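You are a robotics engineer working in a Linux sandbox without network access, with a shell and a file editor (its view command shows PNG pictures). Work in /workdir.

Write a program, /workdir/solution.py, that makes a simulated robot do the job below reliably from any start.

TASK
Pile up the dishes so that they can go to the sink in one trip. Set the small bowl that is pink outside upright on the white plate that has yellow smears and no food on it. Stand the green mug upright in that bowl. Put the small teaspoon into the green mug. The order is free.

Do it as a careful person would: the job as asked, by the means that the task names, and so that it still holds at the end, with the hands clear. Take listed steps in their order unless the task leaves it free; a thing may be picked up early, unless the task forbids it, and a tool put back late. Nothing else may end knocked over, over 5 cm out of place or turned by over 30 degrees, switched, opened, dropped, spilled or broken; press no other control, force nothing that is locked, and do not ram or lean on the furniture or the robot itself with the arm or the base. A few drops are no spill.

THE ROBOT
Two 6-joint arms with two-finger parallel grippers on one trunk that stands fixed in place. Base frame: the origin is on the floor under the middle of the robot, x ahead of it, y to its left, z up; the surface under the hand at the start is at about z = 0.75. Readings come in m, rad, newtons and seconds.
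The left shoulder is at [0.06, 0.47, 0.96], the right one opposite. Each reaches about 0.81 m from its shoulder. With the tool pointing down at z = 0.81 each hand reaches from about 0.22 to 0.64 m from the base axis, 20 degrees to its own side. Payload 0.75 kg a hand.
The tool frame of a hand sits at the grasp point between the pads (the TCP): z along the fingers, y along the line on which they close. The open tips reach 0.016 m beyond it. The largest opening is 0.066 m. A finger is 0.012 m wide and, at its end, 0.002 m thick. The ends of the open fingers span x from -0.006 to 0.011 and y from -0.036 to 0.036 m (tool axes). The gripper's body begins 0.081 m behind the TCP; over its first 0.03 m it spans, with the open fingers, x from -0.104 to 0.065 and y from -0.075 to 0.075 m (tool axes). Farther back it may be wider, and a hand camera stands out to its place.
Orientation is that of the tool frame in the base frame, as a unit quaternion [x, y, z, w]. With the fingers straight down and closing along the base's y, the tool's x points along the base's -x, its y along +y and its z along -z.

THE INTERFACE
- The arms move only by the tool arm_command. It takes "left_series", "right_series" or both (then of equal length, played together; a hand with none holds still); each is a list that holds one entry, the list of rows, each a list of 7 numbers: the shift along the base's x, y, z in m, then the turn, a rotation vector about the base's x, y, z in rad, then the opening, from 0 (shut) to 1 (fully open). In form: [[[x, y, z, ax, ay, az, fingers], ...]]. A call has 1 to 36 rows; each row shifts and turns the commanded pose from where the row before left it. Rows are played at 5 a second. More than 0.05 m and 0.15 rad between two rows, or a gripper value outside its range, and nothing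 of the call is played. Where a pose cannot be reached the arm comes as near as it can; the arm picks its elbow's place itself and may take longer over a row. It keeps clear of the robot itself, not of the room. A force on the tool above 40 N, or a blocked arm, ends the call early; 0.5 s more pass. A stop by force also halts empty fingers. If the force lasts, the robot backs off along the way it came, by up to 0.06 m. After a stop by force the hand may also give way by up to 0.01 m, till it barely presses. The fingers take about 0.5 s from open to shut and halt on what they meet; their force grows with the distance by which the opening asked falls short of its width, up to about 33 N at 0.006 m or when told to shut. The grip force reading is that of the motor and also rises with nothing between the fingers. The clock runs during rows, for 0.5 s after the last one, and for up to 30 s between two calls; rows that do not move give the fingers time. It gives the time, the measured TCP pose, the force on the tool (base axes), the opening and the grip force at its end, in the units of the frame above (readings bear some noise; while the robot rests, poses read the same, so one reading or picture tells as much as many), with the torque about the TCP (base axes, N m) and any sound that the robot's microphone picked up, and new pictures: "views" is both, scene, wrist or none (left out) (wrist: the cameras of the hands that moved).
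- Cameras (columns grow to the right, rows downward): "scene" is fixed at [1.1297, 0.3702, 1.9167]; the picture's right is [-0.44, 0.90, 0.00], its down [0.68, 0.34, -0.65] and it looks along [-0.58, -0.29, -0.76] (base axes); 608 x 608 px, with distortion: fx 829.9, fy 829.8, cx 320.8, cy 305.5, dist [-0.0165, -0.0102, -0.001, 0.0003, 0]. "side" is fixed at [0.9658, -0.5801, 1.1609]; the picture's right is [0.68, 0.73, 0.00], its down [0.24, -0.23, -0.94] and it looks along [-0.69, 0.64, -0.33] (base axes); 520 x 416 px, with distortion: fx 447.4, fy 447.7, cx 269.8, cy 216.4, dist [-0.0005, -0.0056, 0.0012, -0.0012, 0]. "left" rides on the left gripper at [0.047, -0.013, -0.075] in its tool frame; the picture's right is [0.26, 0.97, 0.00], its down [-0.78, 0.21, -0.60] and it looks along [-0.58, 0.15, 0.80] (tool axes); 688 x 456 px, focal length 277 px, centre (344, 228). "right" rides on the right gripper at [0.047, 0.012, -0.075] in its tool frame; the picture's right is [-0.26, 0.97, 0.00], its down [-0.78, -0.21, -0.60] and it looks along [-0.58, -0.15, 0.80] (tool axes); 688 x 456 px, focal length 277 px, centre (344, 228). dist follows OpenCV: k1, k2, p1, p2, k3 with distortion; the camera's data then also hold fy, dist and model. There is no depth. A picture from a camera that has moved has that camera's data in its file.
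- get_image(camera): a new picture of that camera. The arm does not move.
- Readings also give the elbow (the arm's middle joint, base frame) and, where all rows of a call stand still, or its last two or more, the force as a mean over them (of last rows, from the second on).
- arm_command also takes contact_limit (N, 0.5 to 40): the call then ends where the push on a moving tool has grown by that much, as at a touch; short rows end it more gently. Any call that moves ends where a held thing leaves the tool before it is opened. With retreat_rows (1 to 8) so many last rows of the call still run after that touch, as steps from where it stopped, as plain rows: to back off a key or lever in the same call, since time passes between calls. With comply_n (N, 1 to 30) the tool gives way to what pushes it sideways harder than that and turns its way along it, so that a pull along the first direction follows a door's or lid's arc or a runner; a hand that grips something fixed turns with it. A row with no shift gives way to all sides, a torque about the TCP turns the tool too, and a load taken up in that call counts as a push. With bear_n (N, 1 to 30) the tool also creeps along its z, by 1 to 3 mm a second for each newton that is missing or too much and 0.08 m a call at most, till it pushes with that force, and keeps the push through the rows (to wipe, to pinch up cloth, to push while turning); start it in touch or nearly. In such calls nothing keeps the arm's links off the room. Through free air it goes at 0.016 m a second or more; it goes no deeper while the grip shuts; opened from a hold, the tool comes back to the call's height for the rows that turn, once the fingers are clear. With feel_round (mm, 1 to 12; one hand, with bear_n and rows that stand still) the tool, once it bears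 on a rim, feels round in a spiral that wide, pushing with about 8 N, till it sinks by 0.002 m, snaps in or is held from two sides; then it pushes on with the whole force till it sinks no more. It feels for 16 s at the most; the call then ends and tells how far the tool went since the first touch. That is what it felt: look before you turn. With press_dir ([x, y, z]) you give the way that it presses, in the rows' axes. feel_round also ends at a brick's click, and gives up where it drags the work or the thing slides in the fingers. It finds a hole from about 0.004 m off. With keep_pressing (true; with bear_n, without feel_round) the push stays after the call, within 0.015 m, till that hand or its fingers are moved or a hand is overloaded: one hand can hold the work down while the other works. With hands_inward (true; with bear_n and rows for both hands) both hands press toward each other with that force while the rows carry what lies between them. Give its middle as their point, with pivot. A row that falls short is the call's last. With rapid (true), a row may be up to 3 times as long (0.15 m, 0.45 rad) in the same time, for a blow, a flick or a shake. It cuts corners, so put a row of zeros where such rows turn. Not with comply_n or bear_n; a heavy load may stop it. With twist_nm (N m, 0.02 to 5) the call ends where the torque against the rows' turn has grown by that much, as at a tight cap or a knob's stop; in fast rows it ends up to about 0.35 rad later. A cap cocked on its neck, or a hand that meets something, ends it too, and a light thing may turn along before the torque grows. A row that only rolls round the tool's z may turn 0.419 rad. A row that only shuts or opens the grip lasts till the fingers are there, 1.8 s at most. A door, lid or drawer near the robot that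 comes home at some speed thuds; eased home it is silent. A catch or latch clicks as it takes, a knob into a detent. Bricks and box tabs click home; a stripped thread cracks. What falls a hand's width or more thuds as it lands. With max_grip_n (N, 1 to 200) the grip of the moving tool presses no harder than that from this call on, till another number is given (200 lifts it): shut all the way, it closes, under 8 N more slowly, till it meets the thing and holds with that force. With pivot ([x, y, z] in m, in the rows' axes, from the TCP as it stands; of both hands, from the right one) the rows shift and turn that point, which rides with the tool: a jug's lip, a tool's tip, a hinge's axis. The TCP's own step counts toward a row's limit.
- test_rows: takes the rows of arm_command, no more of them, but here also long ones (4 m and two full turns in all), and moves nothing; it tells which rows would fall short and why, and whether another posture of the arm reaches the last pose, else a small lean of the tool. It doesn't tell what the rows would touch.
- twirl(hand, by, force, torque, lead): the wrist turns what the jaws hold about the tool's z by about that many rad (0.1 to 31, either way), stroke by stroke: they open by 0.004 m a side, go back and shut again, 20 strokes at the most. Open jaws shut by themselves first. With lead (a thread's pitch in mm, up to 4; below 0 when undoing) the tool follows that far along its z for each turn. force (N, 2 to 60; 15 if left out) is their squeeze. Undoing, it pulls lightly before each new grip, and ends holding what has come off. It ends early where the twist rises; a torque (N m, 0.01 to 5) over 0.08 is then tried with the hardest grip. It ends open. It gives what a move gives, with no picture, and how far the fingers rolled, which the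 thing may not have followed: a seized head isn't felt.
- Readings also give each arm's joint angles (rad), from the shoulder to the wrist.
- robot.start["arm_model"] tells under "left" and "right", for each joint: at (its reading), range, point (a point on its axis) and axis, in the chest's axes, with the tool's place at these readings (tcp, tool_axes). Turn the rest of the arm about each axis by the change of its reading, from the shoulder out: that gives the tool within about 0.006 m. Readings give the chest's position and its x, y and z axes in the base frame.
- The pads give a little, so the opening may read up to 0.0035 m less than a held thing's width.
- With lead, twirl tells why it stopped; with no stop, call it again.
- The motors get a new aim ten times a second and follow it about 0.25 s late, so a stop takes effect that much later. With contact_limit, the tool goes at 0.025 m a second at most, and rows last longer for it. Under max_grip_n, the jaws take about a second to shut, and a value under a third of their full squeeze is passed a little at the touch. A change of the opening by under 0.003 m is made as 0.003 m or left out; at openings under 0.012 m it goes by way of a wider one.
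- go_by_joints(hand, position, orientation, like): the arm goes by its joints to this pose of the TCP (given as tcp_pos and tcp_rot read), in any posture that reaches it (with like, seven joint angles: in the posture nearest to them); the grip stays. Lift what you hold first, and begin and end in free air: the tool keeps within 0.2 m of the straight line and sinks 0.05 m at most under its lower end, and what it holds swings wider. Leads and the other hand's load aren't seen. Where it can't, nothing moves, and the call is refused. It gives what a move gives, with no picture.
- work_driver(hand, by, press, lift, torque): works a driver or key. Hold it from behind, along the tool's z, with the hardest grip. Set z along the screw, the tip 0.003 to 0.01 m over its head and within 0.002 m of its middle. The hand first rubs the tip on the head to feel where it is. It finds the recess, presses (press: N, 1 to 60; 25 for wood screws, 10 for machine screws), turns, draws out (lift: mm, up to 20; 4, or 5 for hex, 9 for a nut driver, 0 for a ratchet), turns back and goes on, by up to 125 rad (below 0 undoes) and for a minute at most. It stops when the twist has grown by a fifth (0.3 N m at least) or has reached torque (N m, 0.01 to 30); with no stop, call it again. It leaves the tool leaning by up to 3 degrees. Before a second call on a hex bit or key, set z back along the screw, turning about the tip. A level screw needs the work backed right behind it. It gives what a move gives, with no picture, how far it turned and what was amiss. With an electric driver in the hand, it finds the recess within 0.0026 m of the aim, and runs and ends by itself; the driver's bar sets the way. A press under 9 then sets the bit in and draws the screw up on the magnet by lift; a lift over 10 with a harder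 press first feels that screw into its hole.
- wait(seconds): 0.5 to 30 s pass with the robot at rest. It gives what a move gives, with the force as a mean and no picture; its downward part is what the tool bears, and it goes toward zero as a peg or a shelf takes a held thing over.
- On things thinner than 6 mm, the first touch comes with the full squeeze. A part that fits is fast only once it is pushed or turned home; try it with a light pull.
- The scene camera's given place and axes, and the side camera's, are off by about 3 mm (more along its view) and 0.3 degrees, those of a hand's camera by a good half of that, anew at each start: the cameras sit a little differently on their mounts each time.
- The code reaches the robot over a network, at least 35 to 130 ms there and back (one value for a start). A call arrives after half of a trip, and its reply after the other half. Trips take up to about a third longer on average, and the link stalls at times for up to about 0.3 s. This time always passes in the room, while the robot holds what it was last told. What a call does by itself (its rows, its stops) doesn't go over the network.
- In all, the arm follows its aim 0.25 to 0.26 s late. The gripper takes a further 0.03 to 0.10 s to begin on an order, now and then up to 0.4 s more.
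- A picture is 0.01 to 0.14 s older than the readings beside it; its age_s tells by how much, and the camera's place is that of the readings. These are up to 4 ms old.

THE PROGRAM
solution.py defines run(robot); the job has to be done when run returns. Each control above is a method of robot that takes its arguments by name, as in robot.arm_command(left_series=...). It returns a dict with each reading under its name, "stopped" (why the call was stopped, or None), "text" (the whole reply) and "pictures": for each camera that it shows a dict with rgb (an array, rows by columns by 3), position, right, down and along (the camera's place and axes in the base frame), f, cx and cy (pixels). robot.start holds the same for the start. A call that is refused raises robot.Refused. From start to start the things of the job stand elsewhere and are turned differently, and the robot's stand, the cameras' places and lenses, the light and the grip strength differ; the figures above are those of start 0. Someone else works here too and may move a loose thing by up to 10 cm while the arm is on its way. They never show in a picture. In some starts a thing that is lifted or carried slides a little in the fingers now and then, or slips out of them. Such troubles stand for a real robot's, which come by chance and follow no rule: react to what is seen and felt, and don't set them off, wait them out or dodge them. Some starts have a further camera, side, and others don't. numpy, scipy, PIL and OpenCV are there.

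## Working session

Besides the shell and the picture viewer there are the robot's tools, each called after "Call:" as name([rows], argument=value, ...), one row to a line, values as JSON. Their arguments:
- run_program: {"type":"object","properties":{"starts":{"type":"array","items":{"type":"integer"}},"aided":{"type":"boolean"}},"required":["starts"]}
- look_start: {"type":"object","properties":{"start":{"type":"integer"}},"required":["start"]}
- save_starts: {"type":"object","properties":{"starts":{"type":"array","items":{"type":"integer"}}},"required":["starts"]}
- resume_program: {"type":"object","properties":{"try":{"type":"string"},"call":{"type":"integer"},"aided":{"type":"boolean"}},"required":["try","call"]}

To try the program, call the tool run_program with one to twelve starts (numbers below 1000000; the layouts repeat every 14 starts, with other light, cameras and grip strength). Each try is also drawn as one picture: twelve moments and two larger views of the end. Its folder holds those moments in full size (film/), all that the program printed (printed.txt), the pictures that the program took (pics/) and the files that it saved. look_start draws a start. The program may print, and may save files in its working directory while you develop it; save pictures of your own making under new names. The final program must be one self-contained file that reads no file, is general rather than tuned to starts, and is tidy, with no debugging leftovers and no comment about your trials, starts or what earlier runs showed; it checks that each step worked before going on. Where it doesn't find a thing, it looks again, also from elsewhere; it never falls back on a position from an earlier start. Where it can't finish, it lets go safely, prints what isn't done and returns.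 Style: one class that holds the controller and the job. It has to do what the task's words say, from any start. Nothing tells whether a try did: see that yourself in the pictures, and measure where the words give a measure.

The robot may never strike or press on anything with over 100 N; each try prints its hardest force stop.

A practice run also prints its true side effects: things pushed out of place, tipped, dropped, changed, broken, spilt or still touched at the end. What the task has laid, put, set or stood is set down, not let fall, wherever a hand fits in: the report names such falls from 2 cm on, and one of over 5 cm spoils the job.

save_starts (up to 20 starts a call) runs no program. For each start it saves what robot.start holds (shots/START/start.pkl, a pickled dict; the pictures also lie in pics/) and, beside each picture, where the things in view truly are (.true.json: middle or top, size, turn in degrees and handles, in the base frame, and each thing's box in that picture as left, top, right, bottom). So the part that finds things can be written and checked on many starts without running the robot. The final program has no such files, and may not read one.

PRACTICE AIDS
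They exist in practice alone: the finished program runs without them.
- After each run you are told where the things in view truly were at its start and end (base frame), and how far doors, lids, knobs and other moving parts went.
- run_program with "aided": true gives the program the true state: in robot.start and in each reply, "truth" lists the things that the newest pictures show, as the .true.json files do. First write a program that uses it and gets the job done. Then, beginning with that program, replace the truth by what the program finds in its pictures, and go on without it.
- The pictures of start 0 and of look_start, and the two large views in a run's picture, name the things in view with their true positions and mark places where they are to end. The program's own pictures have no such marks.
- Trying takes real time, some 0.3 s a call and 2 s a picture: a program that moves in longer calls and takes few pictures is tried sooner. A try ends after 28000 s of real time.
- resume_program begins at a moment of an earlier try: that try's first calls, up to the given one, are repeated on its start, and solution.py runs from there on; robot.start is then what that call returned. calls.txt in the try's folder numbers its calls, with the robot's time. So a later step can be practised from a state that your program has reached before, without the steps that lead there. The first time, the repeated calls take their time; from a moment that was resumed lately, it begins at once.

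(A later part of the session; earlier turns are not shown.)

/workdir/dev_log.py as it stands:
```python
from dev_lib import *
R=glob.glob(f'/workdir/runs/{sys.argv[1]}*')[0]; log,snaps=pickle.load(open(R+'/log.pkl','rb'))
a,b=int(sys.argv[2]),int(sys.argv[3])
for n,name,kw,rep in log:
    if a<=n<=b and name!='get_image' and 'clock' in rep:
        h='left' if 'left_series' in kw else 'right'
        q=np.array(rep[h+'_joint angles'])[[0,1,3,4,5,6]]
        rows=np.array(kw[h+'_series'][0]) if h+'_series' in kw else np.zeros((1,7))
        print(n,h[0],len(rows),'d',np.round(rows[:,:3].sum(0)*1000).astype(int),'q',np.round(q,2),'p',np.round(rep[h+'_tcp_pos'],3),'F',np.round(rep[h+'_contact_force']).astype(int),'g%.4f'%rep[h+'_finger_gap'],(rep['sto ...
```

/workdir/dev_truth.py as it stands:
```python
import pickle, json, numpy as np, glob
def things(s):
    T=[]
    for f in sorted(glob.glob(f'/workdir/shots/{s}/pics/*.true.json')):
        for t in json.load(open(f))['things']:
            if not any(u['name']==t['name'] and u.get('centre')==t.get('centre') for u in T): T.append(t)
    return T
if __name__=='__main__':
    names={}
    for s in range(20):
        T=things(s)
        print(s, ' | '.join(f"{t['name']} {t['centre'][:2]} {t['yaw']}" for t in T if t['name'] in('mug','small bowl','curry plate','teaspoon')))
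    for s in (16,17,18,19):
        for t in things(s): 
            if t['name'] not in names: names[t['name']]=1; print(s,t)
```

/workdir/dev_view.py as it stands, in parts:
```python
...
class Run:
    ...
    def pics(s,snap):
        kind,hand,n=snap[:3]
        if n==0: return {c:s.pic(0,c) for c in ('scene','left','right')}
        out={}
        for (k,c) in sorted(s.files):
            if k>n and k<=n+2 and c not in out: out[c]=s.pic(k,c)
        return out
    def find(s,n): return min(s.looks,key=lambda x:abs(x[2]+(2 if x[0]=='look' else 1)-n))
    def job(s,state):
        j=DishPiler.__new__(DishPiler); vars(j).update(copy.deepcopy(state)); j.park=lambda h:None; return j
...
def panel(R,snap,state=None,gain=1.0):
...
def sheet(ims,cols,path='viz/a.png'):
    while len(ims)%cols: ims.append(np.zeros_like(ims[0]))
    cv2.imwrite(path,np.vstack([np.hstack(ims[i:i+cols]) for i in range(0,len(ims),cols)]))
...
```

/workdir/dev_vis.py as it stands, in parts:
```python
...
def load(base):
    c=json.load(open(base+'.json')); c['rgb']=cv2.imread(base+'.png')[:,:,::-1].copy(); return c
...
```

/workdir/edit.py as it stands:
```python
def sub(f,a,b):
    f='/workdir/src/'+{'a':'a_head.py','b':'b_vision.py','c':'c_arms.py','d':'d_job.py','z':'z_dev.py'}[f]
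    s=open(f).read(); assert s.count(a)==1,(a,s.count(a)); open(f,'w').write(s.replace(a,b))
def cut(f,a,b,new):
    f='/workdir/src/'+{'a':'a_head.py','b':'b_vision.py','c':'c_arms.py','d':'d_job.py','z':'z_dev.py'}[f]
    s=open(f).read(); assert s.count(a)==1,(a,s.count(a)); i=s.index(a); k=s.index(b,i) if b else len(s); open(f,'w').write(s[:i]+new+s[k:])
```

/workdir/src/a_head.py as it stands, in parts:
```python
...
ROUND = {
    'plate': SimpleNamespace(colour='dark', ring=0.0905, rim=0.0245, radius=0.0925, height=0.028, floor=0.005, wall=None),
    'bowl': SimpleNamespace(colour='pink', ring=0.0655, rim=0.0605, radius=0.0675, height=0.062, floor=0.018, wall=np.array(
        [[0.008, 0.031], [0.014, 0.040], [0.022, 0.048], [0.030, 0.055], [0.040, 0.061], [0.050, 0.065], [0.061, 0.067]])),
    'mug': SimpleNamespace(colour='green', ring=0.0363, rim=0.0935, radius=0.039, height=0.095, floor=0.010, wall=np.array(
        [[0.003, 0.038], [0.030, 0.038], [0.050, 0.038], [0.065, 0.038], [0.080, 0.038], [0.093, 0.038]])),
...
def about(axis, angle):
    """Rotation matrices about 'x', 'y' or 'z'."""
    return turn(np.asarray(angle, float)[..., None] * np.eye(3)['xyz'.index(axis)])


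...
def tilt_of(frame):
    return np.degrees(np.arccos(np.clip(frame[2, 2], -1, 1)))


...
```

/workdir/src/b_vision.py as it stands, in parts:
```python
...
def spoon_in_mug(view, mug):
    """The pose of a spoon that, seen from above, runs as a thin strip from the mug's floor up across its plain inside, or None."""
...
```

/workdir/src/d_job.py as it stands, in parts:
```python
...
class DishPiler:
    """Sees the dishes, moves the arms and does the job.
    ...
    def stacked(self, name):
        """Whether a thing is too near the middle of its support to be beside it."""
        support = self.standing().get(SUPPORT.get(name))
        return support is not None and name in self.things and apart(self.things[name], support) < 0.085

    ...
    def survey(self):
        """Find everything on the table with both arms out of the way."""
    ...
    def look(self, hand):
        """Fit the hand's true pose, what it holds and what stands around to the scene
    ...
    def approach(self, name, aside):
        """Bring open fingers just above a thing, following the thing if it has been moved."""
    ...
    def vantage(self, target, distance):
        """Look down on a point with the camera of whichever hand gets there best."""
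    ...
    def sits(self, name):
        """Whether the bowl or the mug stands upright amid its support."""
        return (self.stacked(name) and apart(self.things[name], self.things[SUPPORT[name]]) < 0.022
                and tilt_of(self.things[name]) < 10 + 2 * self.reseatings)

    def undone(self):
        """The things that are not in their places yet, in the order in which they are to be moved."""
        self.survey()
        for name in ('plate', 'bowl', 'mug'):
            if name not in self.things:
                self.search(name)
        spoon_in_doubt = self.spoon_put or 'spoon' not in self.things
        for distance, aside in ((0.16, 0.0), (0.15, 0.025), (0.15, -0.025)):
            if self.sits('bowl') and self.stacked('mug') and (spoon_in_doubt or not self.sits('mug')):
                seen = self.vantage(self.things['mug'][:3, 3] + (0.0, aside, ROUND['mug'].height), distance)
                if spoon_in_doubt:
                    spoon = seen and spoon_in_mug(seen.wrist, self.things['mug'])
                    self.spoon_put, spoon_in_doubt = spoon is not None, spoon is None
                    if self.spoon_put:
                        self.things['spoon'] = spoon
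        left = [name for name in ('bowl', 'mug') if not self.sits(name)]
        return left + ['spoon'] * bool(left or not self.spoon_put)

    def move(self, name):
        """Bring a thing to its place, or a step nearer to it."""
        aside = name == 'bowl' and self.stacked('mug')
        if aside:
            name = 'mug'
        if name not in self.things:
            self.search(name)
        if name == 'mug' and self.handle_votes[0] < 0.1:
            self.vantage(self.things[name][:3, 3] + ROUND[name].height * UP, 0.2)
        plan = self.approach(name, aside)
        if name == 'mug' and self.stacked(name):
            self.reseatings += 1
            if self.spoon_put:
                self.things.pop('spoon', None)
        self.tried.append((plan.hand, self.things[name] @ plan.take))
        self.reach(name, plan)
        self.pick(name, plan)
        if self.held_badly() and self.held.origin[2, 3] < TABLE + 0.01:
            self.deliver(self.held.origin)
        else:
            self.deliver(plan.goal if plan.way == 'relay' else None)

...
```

```bash
cd /workdir && cat dev_v5.py && cat dev_v4.py && cat dev_view.py && cat src/z_dev.py && ls
```

```text
from dev_view import *
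# estimated against true tilt of the seated mug
rows=[]
for d in sorted(glob.glob('runs/*/log.pkl')):
    tag=d.split('/')[1]
    if tag[:3] not in sys.argv[1:]: continue
    try: R=Run(tag)
    except Exception: continue
    L=[]
    for snap in R.looks:
        kind,hand,n,before,after,truth=snap
        j=R.job(after)
        if 'mug' in j.things and j.stacked('mug') and not (j.held and j.held.name=='mug') and 'mug' in truth:
            L.append((kind[0],n,tilt_of(j.things['mug']),truth['mug']['tilt'],j.spoon_put))
    if L: rows.append((tag,L))
F=np.array([[L[0][2],L[0][3],L[-1][2],L[-1][3]] for t,L in rows])
print(len(F),'true first',np.bincount(F[:,1].astype(int)),'\ntrue last',np.bincount(F[:,3].astype(int)))
for t,L in rows:
    if max(max(x[2],x[3]) for x in L)>=9: print(t,' '.join('%s%d:%.0f/%d%s'%(k,n,e,tr,'s'*sp) for k,n,e,tr,sp in L))
for k in 'sl':
    E=np.array([(x[2],x[3]) for t,L in rows for x in L if x[0]==k and x[4]]); print(k,len(E),'err mean %.1f sd %.1f'%((E[:,0]-E[:,1]).mean(),(E[:,0]-E[:,1]).std()))
from dev_lib import *
# true tilt of the mug through a run, at each change
for tag in sys.argv[1:]:
    log,snaps=pickle.load(open(glob.glob(f'runs/{tag}*')[0]+'/log.pkl','rb')); prev=None; out=[]
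    for n,name,kw,rep in log:
        T=rep.get('truth'); T=(T['things'] if isinstance(T,dict) else T) or []
        for t in T:
            if t['name']=='mug' and not(abs(t['yaw']-110)<.3 and t['centre'][0]>0.6) and t['tilt']!=prev: out.append(f"{n}:{t['tilt']}"); prev=t['tilt']
    print(tag,' '.join(out))
from dev_lib import *
from PIL import Image
import copy
class Run:
    def __init__(s,tag):
        s.dir=glob.glob(f'/workdir/runs/{tag}*')[0]; s.log,s.snaps=pickle.load(open(s.dir+'/log.pkl','rb'))
        s.files={}; 
        nums={c:sorted(glob.glob(f'{s.dir}/pics/*_{c}.png')) for c in ('scene','left','right','side')}
        for n,name,kw,rep in s.log:
            for c in rep['pictures']: s.files[n,c]=nums[c].pop(0)
        s.looks=[x for x in s.snaps if x[0] in('look','survey')]
    def pic(s,n,c):
        rep=[e for e in s.log if e[0]==n][0][3]
        return dict(rep['pictures'][c],rgb=np.array(Image.open(s.files[n,c]).convert('RGB')))
    def pics(s,snap):
        kind,hand,n=snap[:3]
        if n==0: return {c:s.pic(0,c) for c in ('scene','left','right')}
        out={}
        for (k,c) in sorted(s.files):
            if k>n and k<=n+2 and c not in out: out[c]=s.pic(k,c)
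        return out
    def find(s,n): return min(s.looks,key=lambda x:abs(x[2]+(2 if x[0]=='look' else 1)-n))
    def job(s,state):
        j=DishPiler.__new__(DishPiler); vars(j).update(copy.deepcopy(state)); j.park=lambda h:None; return j
def draw(v,rgb,things,camera=None,scale=1):
    camera=v.camera if camera is None else camera
    im=cv2.resize(np.ascontiguousarray(rgb[:,:,::-1]),None,fx=scale,fy=scale,interpolation=cv2.INTER_CUBIC)
    for n,f in things.items():
        if n=='spoon': P=spoon_points(SPOON[:,0],(-1,1))
        else:
            P=outline(v,n,f,camera,40)[0]
            if n=='mug': P=np.r_[P,np.insert(HANDLE,1,0.0,axis=1)]
        for u in project(v,placed(f,P),camera):
            if abs(u).max()<3000: cv2.circle(im,tuple(int(round(a)) for a in (u+0.5)*scale-0.5),1,(255,255,0),-1)
    return im
def panel(R,snap,state=None,gain=1.0):
    kind,hand,n,before,after,truth=snap; st=state or after; P=R.pics(snap); j=R.job(st)
    v=make_view(P['scene']); im=draw(v,P['scene']['rgb'],j.things,scale=1.5)
    c=project(v,(j.tool(hand)[:3,3] if hand else j.things.get('plate',pose((0.4,0,0.8)))[:3,3]+(0.08,0,0.03))[None])[0]*1.5
    a=cv2.getRectSubPix(im,(342,342),(float(c[0]),float(c[1])))
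    if hand:
        w=make_view(P[hand]); cam=j.tool(hand)@np.linalg.inv(forward(hand,j.joints[hand]))@w.camera
        b=draw(w,P[hand]['rgb'],j.things,cam,0.75)
    else: b=cv2.resize(P['scene']['rgb'][133:,:,::-1],(516,342))
    out=np.hstack([a,b]); out=np.clip(out*gain,0,255).astype(np.uint8); cv2.putText(out,str(n+(2 if hand else 1)),(4,18),0,0.6,(0,255,255),2); return out
def sheet(ims,cols,path='viz/a.png'):
    while len(ims)%cols: ims.append(np.zeros_like(ims[0]))
    cv2.imwrite(path,np.vstack([np.hstack(ims[i:i+cols]) for i in range(0,len(ims),cols)]))
if __name__=='__main__':
    R=Run(sys.argv[1]); sheet([panel(R,R.find(int(n)),gain=1.25) for n in sys.argv[2:]],2)


# ---- dev tail
import copy as _copy, pickle as _pickle, traceback as _tb, time as _time
np.set_printoptions(precision=3, suppress=True, linewidth=200)
_NM = {'curry plate': 'plate', 'small bowl': 'bowl', 'mug': 'mug', 'teaspoon': 'spoon'}


class _Spy:
    def __init__(s, robot):
        s.r = robot; s.start = robot.start; s.Refused = robot.Refused; s.n = 0; s.log = []; s.truth = {}; s.inhand = None; s.last = robot.start
        s.keep('start', {}, robot.start)

    def keep(s, name, kw, rep):
        small = {k: v for k, v in rep.items() if k != 'pictures'}
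        small['pictures'] = {c: {k: v for k, v in p.items() if k != 'rgb'} for c, p in (rep.get('pictures') or {}).items()}
        s.log.append((s.n, name, kw, small)); s.last = rep if "clock" in rep else s.last
        T = rep.get('truth')
        if isinstance(T, dict): T = T.get('things')
        for t in T or []:
            if t['name'] in _NM and not (t['name'] == 'mug' and abs(t['yaw'] - 110) < 0.2 and t['centre'][0] > 0.6): s.truth[_NM[t['name']]] = t
        if rep.get('stopped'): print(s.n, 'STOPPED', rep['stopped'][:70])
        job = getattr(s, 'job', None) if 'job' in vars(s) else None
        if job and job.held and 'clock' in rep and job.held.name in s.truth:
            h, t = job.held.hand, s.truth[job.held.name]
            job.take_readings(rep); tool = job.tool(h)
            c = (np.array(t['centre']) - tool[:3, 3]) @ tool[:3, :3] * 1000
            now = np.r_[c, job.gap[h] * 4000]
            if s.inhand is None or s.inhand[0] is not job.held: s.inhand = (job.held, now)
            if np.abs(now - s.inhand[1]).max() > 7: print(s.n, 'SLIDE', job.held.name, np.round(now - s.inhand[1])[:3], 'g%.4f T%d z%.3f' % (job.gap[h], t['tilt'], t['centre'][2]))
            s.inhand = (job.held, now)

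    def __getattr__(s, name):
        def call(**kw):
            s.n += 1
            rep = getattr(s.r, name)(**kw); s.keep(name, kw, rep); return rep
        return call


class _Dev(DishPiler):
    snaps = []

    def state(self):
        return _copy.deepcopy({k: v for k, v in vars(self).items() if k not in ('robot', 'plan', 'backdrop')})

    def show(self, tag):
        out = []
        for n, f in self.things.items():
            t = self.robot.truth.get(n)
            held = self.held and self.held.name == n
            if held or tag == 'SURVEY' or n == getattr(self, 'now', None):
                s = '%s%s (%.3f %.3f %.3f t%.0f)' % (n[0], '*' if held else '', *f[:3, 3], tilt_of(f))
                if t:
                    c = placed(f, np.array([{'plate': (0, 0, .014), 'bowl': (0, 0, .031), 'mug': (.019, 0, .0475), 'spoon': (0, 0, .007)}[n]]))[0]
                    s += '[%.0f %.0f %.0f T%d]' % (*(1000 * (c - t['centre'])), t['tilt'])
                out.append(s)
        print(self.robot.n, '%.0fs' % self.robot.last['clock'], tag, ' '.join(out))

    def look(self, hand):
        before, n = self.state(), self.robot.n
        seen = super().look(hand)
        if self.held: self.things[self.held.name] = self.tool(hand) @ self.held.pose
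        self.snaps.append(('look', hand, n, before, self.state(), dict(self.robot.truth)))
        self.show('look %s S:%s W:%s e%s r%s g%.4f' % (hand[0], ''.join(sorted(x[0] for x in seen.anywhere)), ''.join(sorted(x[0] for x in seen.in_wrist)),
                  np.round(self.error[hand][:3] * 1000).astype(int).tolist(), np.round(np.degrees(self.error[hand][3:]), 1).tolist(), self.gap[hand]))
        return seen

    def survey(self):
        for hand in HANDS:
            self.park(hand)
        before, n = self.state(), self.robot.n
        out = super().survey()
        self.snaps.append(('survey', None, n, before, self.state(), dict(self.robot.truth)))
        self.show('SURVEY')
        return out

    def sight(self, hand, name, height_known=False):
        before, n = self.state(), self.robot.n
        try:
            super().sight(hand, name, height_known)
        finally:
            if name == 'spoon':
                self.snaps.append(('sight', hand, n, before, self.state(), dict(self.robot.truth)))
                self.show('sight z%.3f' % self.tool(hand)[2, 3])

    def undone(self):
        out = super().undone(); print('UNDONE', out); return out

    def plan(self, name, aside=False):
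        p = super().plan(name, aside); self.now = name
        print('PLAN', name, p.hand, '%.2f' % p.cost, p.way, 'elbow %.2f' % self.solve(p.hand, self.things[name] @ p.take)[2], 'tilt %.0f %.0f' % (180 - tilt_of(self.things[name] @ p.hold), 180 - tilt_of(p.goal @ p.hold)), 'along %.0f skew %.0f' % (1000 * placed(p.hold, 0.016 * UP[None])[0, 0], np.degrees(turn_between(p.hold, p.take)[2])) if name == 'spoon' else '')
        return p

    def land(self, hand, expected, beyond):
        n = self.robot.n
        out = super().land(hand, expected, beyond)
        print(self.robot.n, 'land', np.round([1000 * (e[3][hand + '_tcp_pos'][2] + self.error[hand][2] - expected) for e in self.robot.log if e[0] >= n and 'clock' in e[3]], 1))
        return out

    def settle(self, hand, goal, tolerance=0.003):
        n = self.robot.n; e0 = np.linalg.norm(goal[:3, 3] - self.tool(hand)[:3, 3])
        super().settle(hand, goal, tolerance)
        self.snaps.append(('settle', e0, self.robot.n - n, np.linalg.norm(goal[:3, 3] - self.tool(hand)[:3, 3]), tolerance))


_Job = _Dev


def run(robot):
    spy = _Spy(robot); t0 = _time.time()
    try:
        spy.job = _Job(spy); spy.job.run()
    except Exception:
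        print(_tb.format_exc()[-900:])
    print(' ' * 2600); print('TILTS', {k[0]: v['tilt'] for k, v in spy.truth.items()})
    print('END calls', spy.n, 'clock', spy.last['clock'], 'cpu %.0f' % _time.process_time())
    _pickle.dump((spy.log, _Dev.snaps), open('log.pkl', 'wb'))
bak
build.sh
chk.sh
dev_b1.py
dev_c1.py
dev_e1.py
dev_f1.py
dev_f2.py
dev_f3.py
dev_f4.py
dev_g1.py
dev_g2.py
dev_g3.py
dev_g4.py
dev_g5.py
dev_g6.py
dev_g7.py
dev_h1.py
dev_h2.py
dev_h3.py
dev_h4.py
dev_h5.py
dev_h6.py
dev_k1.py
dev_k2.py
dev_k3.py
dev_k4.py
dev_k5.py
dev_k6.py
dev_k7.py
dev_k8.py
dev_kin.py
dev_lib.py
dev_log.py
dev_m1.py
dev_m10.py
dev_m2.py
dev_m3.py
dev_m4.py
dev_m5.py
dev_m6.py
dev_m7.py
dev_m8.py
dev_m9.py
dev_n1.py
dev_n2.py
dev_n3.py
dev_p1.py
dev_p2.py
dev_p3.py
dev_p4.py
dev_p5.py
dev_p6.py
dev_p7.py
dev_plan.py
dev_plan2.py
dev_plan3.py
dev_plan4.py
dev_plan5.py
dev_q1.py
dev_r1.py
dev_r2.py
dev_s1.py
dev_s2.py
dev_s3.py
dev_s4.py
dev_s5.py
dev_s6.py
dev_s7.py
dev_s8.py
dev_s9.py
dev_show.py
dev_t1.py
dev_t2.py
dev_truth.py
dev_u1.py
dev_u2.py
dev_u3.py
dev_v1.py
dev_v2.py
dev_v3.py
dev_v4.py
dev_v5.py
dev_view.py
dev_vis.py
dev_w.py
dev_w1.py
dev_w2.py
dev_w3.py
edit.py
mkexp.py
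pics
runs
shots
show.sh
slips.sh
solution.py
src
start0
viz
```

```bash
cd /workdir && ls runs | cut -c1-3 | sort | uniq -c | tr '\n' ';' && time python dev_v5.py 025 026 027 028 029 030 031 032 033 034 035 036 037 038 044 045 046
```

```text
      1 002;      3 003;      1 006;      1 007;      1 008;      2 009;      4 010;      2 011;      8 012;     12 013;     12 014;     12 015;     12 016;     12 017;      1 018;      1 019;      1 020;      1 021;      1 022;      1 023;      1 024;     12 025;      1 026;      1 027;     12 028;      4 029;     12 030;      4 031;      1 032;      1 033;      1 034;      1 035;      1 036;      1 037;      6 038;     10 039;      5 040;      1 041;      1 042;      1 043;      4 044;     12 045;     12 046;69 true first [ 0  3  5 13  8 13 12  6  6  1  0  2] 
true last [ 0  3  6 10  8 13  7  8  9  1  1  0  0  2  0  1]
025_start102 s73:12/11 l75:12/11 l78:11/11 l82:11/11 l85:12/11 l88:12/11 l94:12/11 s117:4/1 l134:4/1 l137:4/1 l140:4/1 s155:1/1 l157:0/1 l176:3/1 s184:3/1 l200:3/1 l204:3/1 l209:3/1 s218:4/1 l220:4/1 l239:4/1 l243:4/1 l246:4/1 l249:4/1 s259:3/2s l261:3/2s
025_start95 s68:2/2 l70:2/2 l88:3/2 l92:3/2 l96:3/2 l99:3/2 s108:10/8s l110:9/8s
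025_start96 s70:4/6 l72:4/6 l93:4/6 l97:4/6 l100:4/6 l104:4/6 s112:10/10s l114:5/10s l117:4/10
025_start98 s71:5/6 l90:5/6 l94:5/6 l97:5/6 s108:4/6 l110:3/6 l127:4/6 l131:4/6 l135:3/6 l138:3/6 s150:17/12s l152:14/12s l155:14/12s l159:15/12s l162:15/12s l166:12/12s s189:6/2s l191:6/2s
028_start114 s72:5/8 l95:5/8 l99:5/8 l102:3/8 s111:6/8 l113:6/8 l132:6/8 l135:6/8 l139:5/8 l142:6/8 s149:12/13s l151:10/13s
028_start118 s70:10/4 l87:10/4 l92:12/4 l95:12/4 s105:10/4 l107:10/4 l110:6/4 l114:7/4 l130:7/4 l133:7/4 l137:7/4 l140:7/4 s147:8/4s l149:8/4s
030_start121 s385:10/6 l387:5/6 l390:8/6 l407:8/6 l411:9/6 l414:8/6 l417:8/6 s424:8/6s l426:6/6s
030_start125 s73:8/9 s91:8/9 l108:8/9 l112:8/9 l116:8/9 s125:9/9 l127:9/9 l145:9/9 l148:9/9 l152:9/9 l155:9/9 s162:10/9s l164:9/9s
031_start113 s86:11/8 l88:5/8 l91:5/8 l114:5/8 l118:5/8 l121:5/8 l124:5/8 s131:5/8s l133:5/8s
044_start105 s64:6/6 l66:6/6 l82:5/6 l87:5/6 l90:5/6 l93:10/9 s100:5/8s l102:5/8s
044_start133 s70:6/8 l72:5/8 l91:6/8 l96:6/8 l99:6/8 l102:10/8 s109:6/8s l111:6/8s
046_start227 s69:7/8 l85:6/8 l88:7/8 l91:7/8 s101:4/8 l103:4/8 l122:10/8 l126:7/8 l129:7/8 l135:8/8 s144:8/8s l146:5/8s
046_start228 s72:10/11 l89:10/11 l93:10/11 l97:10/11 s106:10/11 l108:10/11 l111:8/11 l115:11/11 l133:10/11 l138:10/11 l141:10/11 l144:8/11 s153:10/13s l155:8/13s
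046_start231 s69:2/5 l71:2/5 l88:3/5 l92:3/5 l95:3/5 l98:2/5 l101:1/5 s108:10/15s l110:10/15s
046_start232 s73:5/5 l103:9/5 l107:8/5 l110:8/5 s123:4/5 l125:5/5 l143:5/5 l148:5/5 l152:5/5 l155:4/5 s163:9/5s l165:3/5s
s 70 err mean -0.2 sd 2.5
l 74 err mean -0.7 sd 2.4
real	0m2.314s
user	0m2.335s
sys	0m0.120s
```

```bash
cd /workdir && cat dev_lib.py | head -40 && python - <<'E'
from dev_view import *
R=Run('046_start231')
print(R.looks[-1][5]['mug']); print(R.looks[-1][5]['bowl']); print(R.looks[-1][5].get('spoon'))
sheet([panel(R,R.find(n),gain=1.25) for n in (101,110)],1)
E
```

```text
import os,sys,time,pickle,glob,json
exec(''.join(open(f).read() for f in sorted(glob.glob('/workdir/src/[a-d]_*.py'))))
from dev_truth import things
np.set_printoptions(precision=3,suppress=True,linewidth=200)
{'name': 'mug', 'centre': [0.291, -0.116, 0.821], 'size': [0.116, 0.078, 0.095], 'yaw': 48.0, 'tilt': 15, 'foot_top_z': [0.763, 0.879], 'handles': [[0.325, -0.075, 0.831]]}
{'name': 'small bowl', 'centre': [0.287, -0.125, 0.786], 'size': [0.135, 0.133, 0.062], 'yaw': 160.0, 'tilt': 0, 'foot_top_z': [0.755, 0.817]}
{'name': 'teaspoon', 'centre': [0.253, -0.118, 0.837], 'size': [0.14, 0.029, 0.014], 'yaw': -12.0, 'tilt': 131, 'foot_top_z': [0.779, 0.894], 'handles': [[0.241, -0.115, 0.852]]}
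```

View /workdir/viz/a.png

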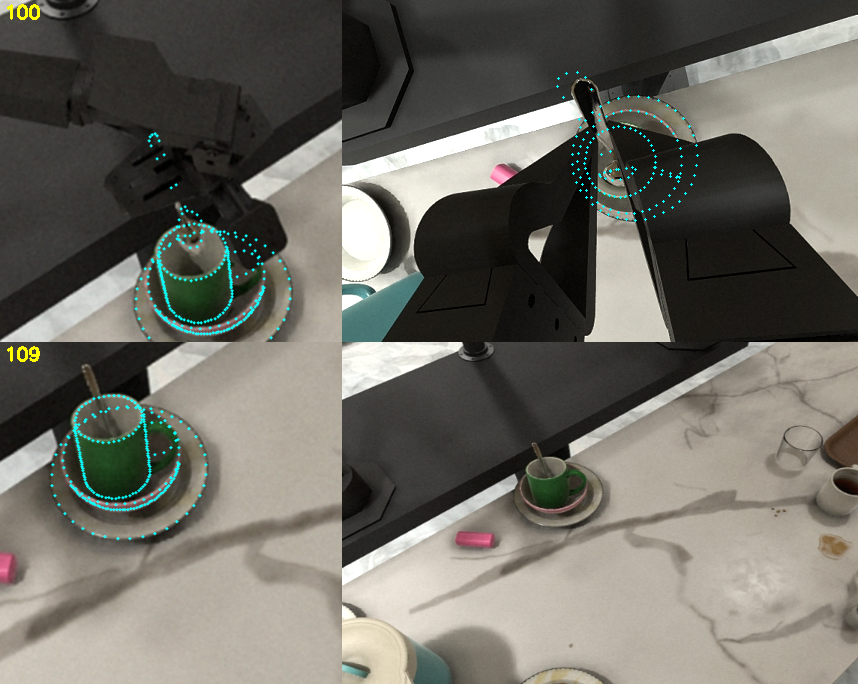

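```bash
cd /workdir && cat > dev_v6.py <<'E'
from dev_view import *
from multiprocessing import Pool
# tilt of the seated mug re-estimated with other priors, for the last survey and look of each run
class Fake:
    def __init__(s,P): s.P=P
    def get_image(s,camera): return {'pictures':{camera:s.P[camera]}}
def one(tag):
    try: R=Run(tag)
    except Exception: return []
    out=[]
    L=[x for x in R.looks if 'mug' in R.job(x[4]).things and R.job(x[4]).stacked('mug') and not R.job(x[4]).held and 'mug' in x[5]]
    pick=[i for i,x in enumerate(L) if x[0]=='survey']
    for i in pick:
        row=[]
        for pr in PRI:
            try:
                s=L[i]; j=R.job(s[3]); j.robot=Fake(R.pics(s))
                base=DishPiler.freedom
                j.freedom=lambda name,spread,pr=pr,j=j: np.array(pr) if name=='mug' and j.stacked(name) else base(j,name,spread)
                j.survey(); a=tilt_of(j.things['mug']); b=np.nan
                if i+1<len(L) and L[i+1][0]=='look' and L[i+1][2]-s[2]<=4:
                    l=L[i+1]; th=j.things; j=R.job(l[3]); j.things=th; j.robot=Fake(R.pics(l)); j.backdrop=None
                    j.freedom=lambda name,spread,pr=pr,j=j: np.array(pr) if name=='mug' and j.stacked(name) else base(j,name,spread)
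                    j.look(l[1]); b=tilt_of(j.things['mug'])
                row+= [a,b]
            except Exception as e: row+=[np.nan,np.nan]; print(tag,repr(e))
        out.append((tag,s[2],s[5]['mug']['tilt'],row))
    return out
PRI=[(0.002,0.002,0.001,0.04,0.04,1e-5),(0.004,0.004,0.002,0.1,0.1,1e-5),(0.01,0.01,0.002,0.2,0.2,1e-5)]
if __name__=='__main__':
    tags=[d.split('/')[1] for d in sorted(glob.glob('runs/*/log.pkl')) if d.split('/')[1][:3] in sys.argv[1:]]
    with Pool(os.cpu_count()) as p: rows=sum(p.map(one,tags),[])
    pickle.dump(rows,open('/tmp/v6.pkl','wb'))
    T=np.array([r[2] for r in rows]); E=np.array([r[3] for r in rows])
    print(len(T)); D=E-T[:,None]
    print('mean',np.nanmean(D,0),'\nsd',np.nanstd(D,0))
    for r in rows:
        if r[2]>=9 or np.nanmax(r[3])>=10: print(r[0],r[1],r[2],np.round(r[3]))
E
nproc; time python dev_v6.py 025 028 030 031 038 044 045 046 2>&1 | tail -50
```

```text
2
189
mean [-0.356 -0.804 -0.56  -1.013 -0.51  -0.651] 
sd [2.226 2.235 2.262 2.606 2.927 3.113]
025_start102 73 11 [12. 12. 13. 12. 16. 15.]
025_start103 71 5 [ 6.  6.  7.  8. 10. 11.]
025_start95 108 8 [10.  9. 10.  9.  9. 10.]
025_start96 112 10 [10.  5. 10.  6. 10.  6.]
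025_start98 150 12 [17. 14. 17. 14. 17. 14.]
028_start114 149 13 [12. 10. 12.  8.  7.  7.]
028_start118 70 4 [10. nan 10. nan 13. nan]
028_start118 105 4 [10. 10. 10. 11. 13. 11.]
030_start121 385 6 [10.  5. 10.  3.  8.  3.]
030_start125 73 9 [ 8. nan  8. nan  7. nan]
030_start125 91 9 [ 8. nan  8. nan  7. nan]
030_start125 125 9 [9. 9. 8. 8. 8. 7.]
030_start125 162 9 [10.  9.  8.  6.  8.  6.]
031_start113 86 8 [11.  5. 10.  2. 10.  2.]
045_start212 104 4 [ 2.  2.  2.  4.  5. 10.]
046_start226 149 7 [ 4.  4.  5. 10.  7. 11.]
046_start228 72 11 [10. nan 10. nan  9. nan]
046_start228 106 11 [10. 10. 10.  5.  9.  4.]
046_start228 153 13 [10.  8. 10.  8. 10.  8.]
046_start231 108 15 [10. 10. 10. 10. 11. 11.]
real	5m7.295s
user	10m0.058s
sys	0m4.682s
```

```bash
cd /workdir && python - <<'E'
import pickle,numpy as np
rows=pickle.load(open('/tmp/v6.pkl','rb'))
T=np.array([r[2] for r in rows]); E=np.array([r[3][:2] for r in rows])
ok=~np.isnan(E[:,1]); print(ok.sum(),len(T))
D=E[ok]-T[ok,None]; print('corr',np.corrcoef(D.T)[0,1],'sd mean',D.mean(1).std(),'sd max',D.max(1).std())
for name,est in (('survey',E[:,0]),('last',np.where(ok,E[:,1],E[:,0])),('mean',np.nanmean(E,1)),('max',np.nanmax(E,1))):
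    for th in (7,7.5,8,8.5,9,10):
        p=est<th; print(name,th,'reseat %.2f'%(1-p.mean()),'passed true',np.bincount(T[p])[7:])
E
```

```text
148 189
corr 0.8462193576961481 sd mean 2.1905865789528196 sd max 2.2935951992765116
survey 7 reseat 0.18 passed true [13 15]
survey 7.5 reseat 0.15 passed true [17 15]
survey 8 reseat 0.11 passed true [18 16  1]
survey 8.5 reseat 0.09 passed true [19 16  2]
survey 9 reseat 0.08 passed true [20 16  3]
survey 10 reseat 0.05 passed true [20 16  3  0  1  0  1  0  1]
last 7 reseat 0.13 passed true [15 17  0  1]
last 7.5 reseat 0.10 passed true [18 17  0  1]
last 8 reseat 0.08 passed true [19 17  1  1]
last 8.5 reseat 0.06 passed true [20 17  2  1  0  0  1]
last 9 reseat 0.06 passed true [20 17  2  1  0  0  1]
last 10 reseat 0.02 passed true [20 18  4  1  1  0  2  0  1]
mean 7 reseat 0.17 passed true [12 16]
mean 7.5 reseat 0.12 passed true [17 16]
mean 8 reseat 0.08 passed true [19 17  1  1]
mean 8.5 reseat 0.06 passed true [20 17  2  1]
mean 9 reseat 0.06 passed true [20 17  2  1  0  0  1]
mean 10 reseat 0.03 passed true [20 18  4  1  1  0  1  0  1]
max 7 reseat 0.19 passed true [12 15]
max 7.5 reseat 0.15 passed true [17 15]
max 8 reseat 0.11 passed true [18 16  1]
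max 8.5 reseat 0.09 passed true [19 16  2]
max 9 reseat 0.08 passed true [20 16  2]
max 10 reseat 0.05 passed true [20 16  3  0  1  0  1  0  1]
```

```bash
cd /workdir && python dev_v4.py 046_start231 046_start228 028_start114 025_start96 025_start98 025_start95; python dev_log.py 046_start231 96 108 | cut -c1-260
```

```text
046_start231 0:0 49:3 50:4 54:3 64:4 65:5 106:15
046_start228 0:0 50:2 51:3 57:2 60:3 61:2 64:3 68:4 70:11 150:13
028_start114 0:0 45:1 47:2 50:1 52:2 55:4 58:3 61:1 68:2 69:4 70:8 147:13
025_start96 0:0 46:1 49:7 50:4 51:6 54:2 62:3 64:4 66:5 67:6 108:9 109:10
025_start98 0:0 47:2 49:3 52:2 53:3 56:1 57:2 60:1 63:5 69:6 141:5 148:12 169:11 170:9 171:8 174:1 181:3 185:4 187:2
025_start95 0:0 44:3 45:1 46:3 49:1 50:0 51:1 55:2 59:1 64:2 65:1 66:2 103:1 104:0 105:2 106:8
98 r 3 d [14 -3  4] q [0.82 0.4  1.35 0.38 1.78 0.82] p [ 0.275 -0.134  0.988] F [-13 -12  -5] g0.0069 
101 r 12 d [  0  -1 -89] q [0.81 0.49 1.5  0.37 1.57 0.7 ] p [ 0.277 -0.136  0.903] F [2 3 5] g0.0069 
104 r 4 d [ -9   4 -13] q [0.83 0.51 1.52 0.37 1.54 0.7 ] p [ 0.269 -0.132  0.889] F [3 2 6] g0.0069 
105 r 2 d [ 0  0 -4] q [0.83 0.52 1.52 0.37 1.53 0.7 ] p [ 0.269 -0.132  0.886] F [3 2 5] g0.0069 
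106 r 5 d [0 0 0] q [0.84 0.52 1.53 0.37 1.52 0.7 ] p [ 0.268 -0.132  0.884] F [-4 -4  2] g0.0300 
107 r 8 d [ 1  2 64] q [0.84 0.46 1.46 0.37 1.65 0.75] p [ 0.268 -0.132  0.931] F [ 1 -1 -9] g0.0300 
108 r 18 d [ -21 -341  152] q [-0.01 -0.55  1.94  0.01  1.75 -0.  ] p [ 0.25  -0.47   1.101] F [10  2  6] g0.0300 
```

```bash
cd /workdir && cat > dev_v7.py <<'E'
from dev_view import *
# direction of the mug's lean, in its own axes (x toward the handle), against its offset in the bowl
rows=[]
for d in sorted(glob.glob('runs/*/log.pkl')):
    tag=d.split('/')[1]
    if tag[:3] not in sys.argv[1:]: continue
    try: R=Run(tag)
    except Exception: continue
    prev=None
    for snap in R.looks:
        kind,hand,n,before,after,truth=snap
        j=R.job(after)
        if kind=='survey' and 'mug' in j.things and j.stacked('mug') and 'mug' in truth and 'bowl' in truth:
            m,b=truth['mug'],truth['bowl']; c=np.array(m['centre']); h=np.array(m['handles'][0])-c
            Rz=about('z',np.radians(m['yaw'])); off=(c-b['centre'])@Rz; hh=h@Rz
            est=j.things['mug'][:3,2]@Rz
            sp=''
            if j.spoon_put and 'spoon' in truth:
                s=truth['spoon']; v=(np.array(s['handles'][0])-s['centre'])@Rz; sp='spoon dir %.0f'%np.degrees(np.arctan2(v[1],v[0]))
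            line='%s %d T%d off %s hz %.0f est (%.0f %.0f) %s'%(tag,n,m['tilt'],np.round(off*1000),hh[2]*1000,*np.degrees(est[:2]),sp)
            if m['tilt']!=prev: rows.append((m['tilt'],line))
            prev=m['tilt']
for t,l in sorted(rows): print(l)
E
python dev_v7.py 025 028 030 044 045 046 | awk 'NR%2==1 || NR>58'
```

```text
025_start102 117 T1 off [ 8.  1. 36.] hz 7 est (1 -4) 
046_start222 65 T1 off [ 9.  2. 36.] hz 7 est (2 5) 
025_start102 259 T2 off [ 9.  1. 36.] hz 7 est (-2 -2) spoon dir -146
025_start98 189 T2 off [11. -1. 35.] hz 9 est (-6 1) spoon dir -5
028_start109 77 T2 off [ 8.  1. 35.] hz 7 est (1 4) 
045_start210 69 T2 off [ 9.  0. 35.] hz 6 est (0 -4) 
025_start104 69 T3 off [10. -2. 35.] hz 9 est (2 -0) 
025_start99 72 T3 off [10. -1. 35.] hz 10 est (-1 4) 
028_start116 73 T3 off [ 8. -1. 35.] hz 8 est (1 1) 
044_start100 81 T3 off [ 8. -1. 35.] hz 8 est (1 3) 
045_start217 69 T3 off [ 8. -2. 36.] hz 6 est (1 -6) 
046_start229 79 T3 off [ 9. -2. 35.] hz 9 est (5 1) 
028_start118 70 T4 off [ 8. -2. 35.] hz 9 est (3 -9) 
030_start129 77 T4 off [ 9.  1. 36.] hz 7 est (1 -2) 
044_start100 158 T4 off [ 8. -1. 35.] hz 8 est (1 2) spoon dir -121
045_start215 81 T4 off [10.  1. 35.] hz 11 est (0 4) 
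046_start224 76 T4 off [ 7.  0. 35.] hz 4 est (1 -1) 
025_start103 71 T5 off [11.  1. 34.] hz 13 est (-5 2) 
028_start112 152 T5 off [ 7.  0. 35.] hz 3 est (6 -1) spoon dir 131
030_start119 120 T5 off [ 9.  1. 35.] hz 9 est (2 1) spoon dir -170
030_start129 152 T5 off [ 9.  1. 36.] hz 7 est (2 3) spoon dir -135
045_start221 69 T5 off [ 8.  1. 35.] hz 8 est (-1 -2) 
046_start231 69 T5 off [ 8. -3. 36.] hz 7 est (2 -1) 
046_start233 78 T5 off [ 9. -2. 35.] hz 10 est (-2 0) 
025_start98 71 T6 off [ 8.  3. 35.] hz 4 est (5 -2) 
028_start110 69 T6 off [ 9.  1. 35.] hz 8 est (-1 -5) 
028_start112 66 T6 off [ 7.  1. 35.] hz 3 est (6 0) 
030_start121 385 T6 off [ 7.  1. 35.] hz 4 est (4 -10) 
044_start105 64 T6 off [ 9. -2. 35.] hz 7 est (3 5) 
045_start221 106 T6 off [ 8. -0. 35.] hz 8 est (-0 -3) spoon dir -115
046_start223 72 T6 off [ 8.  2. 35.] hz 4 est (3 -1) 
028_start110 143 T7 off [ 9.  1. 35.] hz 8 est (-0 -5) spoon dir -171
028_start111 134 T7 off [ 8.  3. 36.] hz 6 est (3 -7) spoon dir 148
030_start122 68 T7 off [11. -0. 35.] hz 12 est (-3 -2) 
030_start127 215 T7 off [ 8.  3. 35.] hz 6 est (4 -6) 
030_start128 79 T7 off [10. -1. 35.] hz 12 est (-4 2) 
045_start213 72 T7 off [ 9. -0. 35.] hz 5 est (6 2) 
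046_start226 84 T7 off [11. -0. 34.] hz 14 est (-6 -4) 
025_start104 148 T8 off [10.  1. 35.] hz 9 est (0 5) spoon dir 106
025_start105 133 T8 off [ 8.  2. 35.] hz 9 est (3 5) spoon dir 102
025_start95 108 T8 off [11.  3. 34.] hz 14 est (-7 7) spoon dir 137
025_start97 66 T8 off [ 9.  1. 35.] hz 7 est (-0 -4) 
028_start114 72 T8 off [ 9.  1. 35.] hz 11 est (1 5) 
044_start105 100 T8 off [ 9. -1. 35.] hz 7 est (3 5) spoon dir -116
044_start133 70 T8 off [ 9. -2. 35.] hz 9 est (2 5) 
045_start219 77 T8 off [10.  0. 35.] hz 12 est (-1 3) 
046_start227 69 T8 off [ 9. -1. 35.] hz 7 est (2 6) 
030_start125 73 T9 off [ 9. -0. 35.] hz 6 est (2 -8) 
025_start96 112 T10 off [ 7. -1. 35.] hz 5 est (4 -9) spoon dir -152
025_start102 73 T11 off [11.  0. 34.] hz 17 est (-12 -3) 
046_start228 72 T11 off [ 9. -1. 35.] hz 10 est (-1 -10) 
025_start98 150 T12 off [12.  1. 33.] hz 18 est (-11 13) spoon dir 3
028_start114 149 T13 off [10.  3. 34.] hz 12 est (-0 12) spoon dir -96
046_start228 153 T13 off [11. -2. 34.] hz 17 est (-9 -4) spoon dir 106
046_start231 108 T15 off [ 9.  3. 35.] hz 10 est (-1 10) spoon dir 118
```

```bash
cd /workdir && cat edit.py && python - <<'E'
from edit import *
sub('d','''                and tilt_of(self.things[name]) < 10 + 2 * self.reseatings)''','''                and tilt_of(self.things[name]) < 8 + 2 * self.reseatings)''')
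cut('d','''        spoon_in_doubt = self.spoon_put or 'spoon' not in self.things''','''    def move(self, name):''','''        left = [name for name in ('bowl', 'mug') if not self.sits(name)]
        if 'bowl' not in left and self.stacked('mug') and (self.spoon_put or 'spoon' not in self.things):
            self.spoon_put = self.peer_into_mug()
        return left + ['spoon'] * bool(left or not self.spoon_put)

''')
sub('d','''    def undone(self):''','''    def peer_into_mug(self):
        """Whether the spoon shows in the mug from any of a few places above it."""
        for distance, aside in ((0.16, 0.0), (0.15, 0.025), (0.15, -0.025)):
            seen = self.vantage(self.things['mug'][:3, 3] + (0.0, aside, ROUND['mug'].height), distance)
            if seen and (spoon := spoon_in_mug(seen.wrist, self.things['mug'])) is not None:
                self.things['spoon'] = spoon
                return True
        return False

    def undone(self):''')
E
grep -n "def sits" -A32 src/d_job.py
```

```text
def sub(f,a,b):
    f='/workdir/src/'+{'a':'a_head.py','b':'b_vision.py','c':'c_arms.py','d':'d_job.py','z':'z_dev.py'}[f]
    s=open(f).read(); assert s.count(a)==1,(a,s.count(a)); open(f,'w').write(s.replace(a,b))
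def cut(f,a,b,new):
    f='/workdir/src/'+{'a':'a_head.py','b':'b_vision.py','c':'c_arms.py','d':'d_job.py','z':'z_dev.py'}[f]
    s=open(f).read(); assert s.count(a)==1,(a,s.count(a)); i=s.index(a); k=s.index(b,i) if b else len(s); open(f,'w').write(s[:i]+new+s[k:])
675:    def sits(self, name):
676-        """Whether the bowl or the mug stands upright amid its support."""
677-        return (self.stacked(name) and apart(self.things[name], self.things[SUPPORT[name]]) < 0.022
678-                and tilt_of(self.things[name]) < 8 + 2 * self.reseatings)
679-
680-    def peer_into_mug(self):
681-        """Whether the spoon shows in the mug from any of a few places above it."""
682-        for distance, aside in ((0.16, 0.0), (0.15, 0.025), (0.15, -0.025)):
683-            seen = self.vantage(self.things['mug'][:3, 3] + (0.0, aside, ROUND['mug'].height), distance)
684-            if seen and (spoon := spoon_in_mug(seen.wrist, self.things['mug'])) is not None:
685-                self.things['spoon'] = spoon
686-                return True
687-        return False
688-
689-    def undone(self):
690-        """The things that are not in their places yet, in the order in which they are to be moved."""
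691-        self.survey()
692-        for name in ('plate', 'bowl', 'mug'):
693-            if name not in self.things:
694-                self.search(name)
695-        left = [name for name in ('bowl', 'mug') if not self.sits(name)]
696-        if 'bowl' not in left and self.stacked('mug') and (self.spoon_put or 'spoon' not in self.things):
697-            self.spoon_put = self.peer_into_mug()
698-        return left + ['spoon'] * bool(left or not self.spoon_put)
699-
700-    def move(self, name):
701-        """Bring a thing to its place, or a step nearer to it."""
702-        aside = name == 'bowl' and self.stacked('mug')
703-        if aside:
704-            name = 'mug'
705-        if name not in self.things:
706-            self.search(name)
707-        if name == 'mug' and self.handle_votes[0] < 0.1:
```

```bash
cd /workdir && python - <<'E'
from edit import *
sub('d','''        plan = self.approach(name, aside)
        if name == 'mug' and self.stacked(name):
            self.reseatings += 1
            if self.spoon_put:
                self.things.pop('spoon', None)
''','''        reseating = name == 'mug' and self.stacked(name)
        self.reseatings += reseating
        plan = self.approach(name, aside)
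        if reseating and self.spoon_put:
            self.things.pop('spoon', None)
''')
E
./build.sh && cat build.sh && cat mkexp.py && sed -n 1,8p runs/046_start231*/calls.txt; awk 'length>125' src/[a-d]_*.py | wc -l
```

```text
1708 solution.py
#!/bin/sh
cd /workdir
case "$1" in
final) cat src/[a-d]_*.py > solution.py;;
exp) cat src/[a-d]_*.py src/z_dev.py src/y_exp.py > solution.py;;
*) cat src/[a-d]_*.py src/z_dev.py > solution.py;;
esac
python -c "import ast;ast.parse(open('solution.py').read())" && wc -l solution.py
"""mkexp.py RUN CALL : y_exp.py that restores the job's state as of the last snapshot at or before CALL"""
from dev_lib import *
import base64,zlib
log,snaps=pickle.load(open(glob.glob(f'runs/{sys.argv[1]}*')[0]+'/log.pkl','rb')); c=int(sys.argv[2])
sn=[s for s in snaps if s[0] in('survey','look','sight') and s[2]<=c][-1]
st=dict(sn[3] if sn[2]==c else sn[4])
for k in('joints','gap','now'): st.pop(k,None)
body=sys.argv[3] if len(sys.argv)>3 else 'super().run()'
open('src/y_exp.py','w').write(f'''
import base64 as _b, zlib as _z
class _Exp(_Dev):
    def run(self):
        vars(self).update(_pickle.loads(_z.decompress(_b.b64decode({base64.b64encode(zlib.compress(pickle.dumps(st)))!r}))))
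        {body}


_Job = _Exp
''')
print(sn[0],sn[2])
1 3.8 s arm_command
2 8.1 s arm_command
3 8.2 s get_image
4 13.7 s arm_command
5 13.8 s get_image
6 14.0 s get_image
7 16.2 s arm_command
8 16.3 s get_image
12
```

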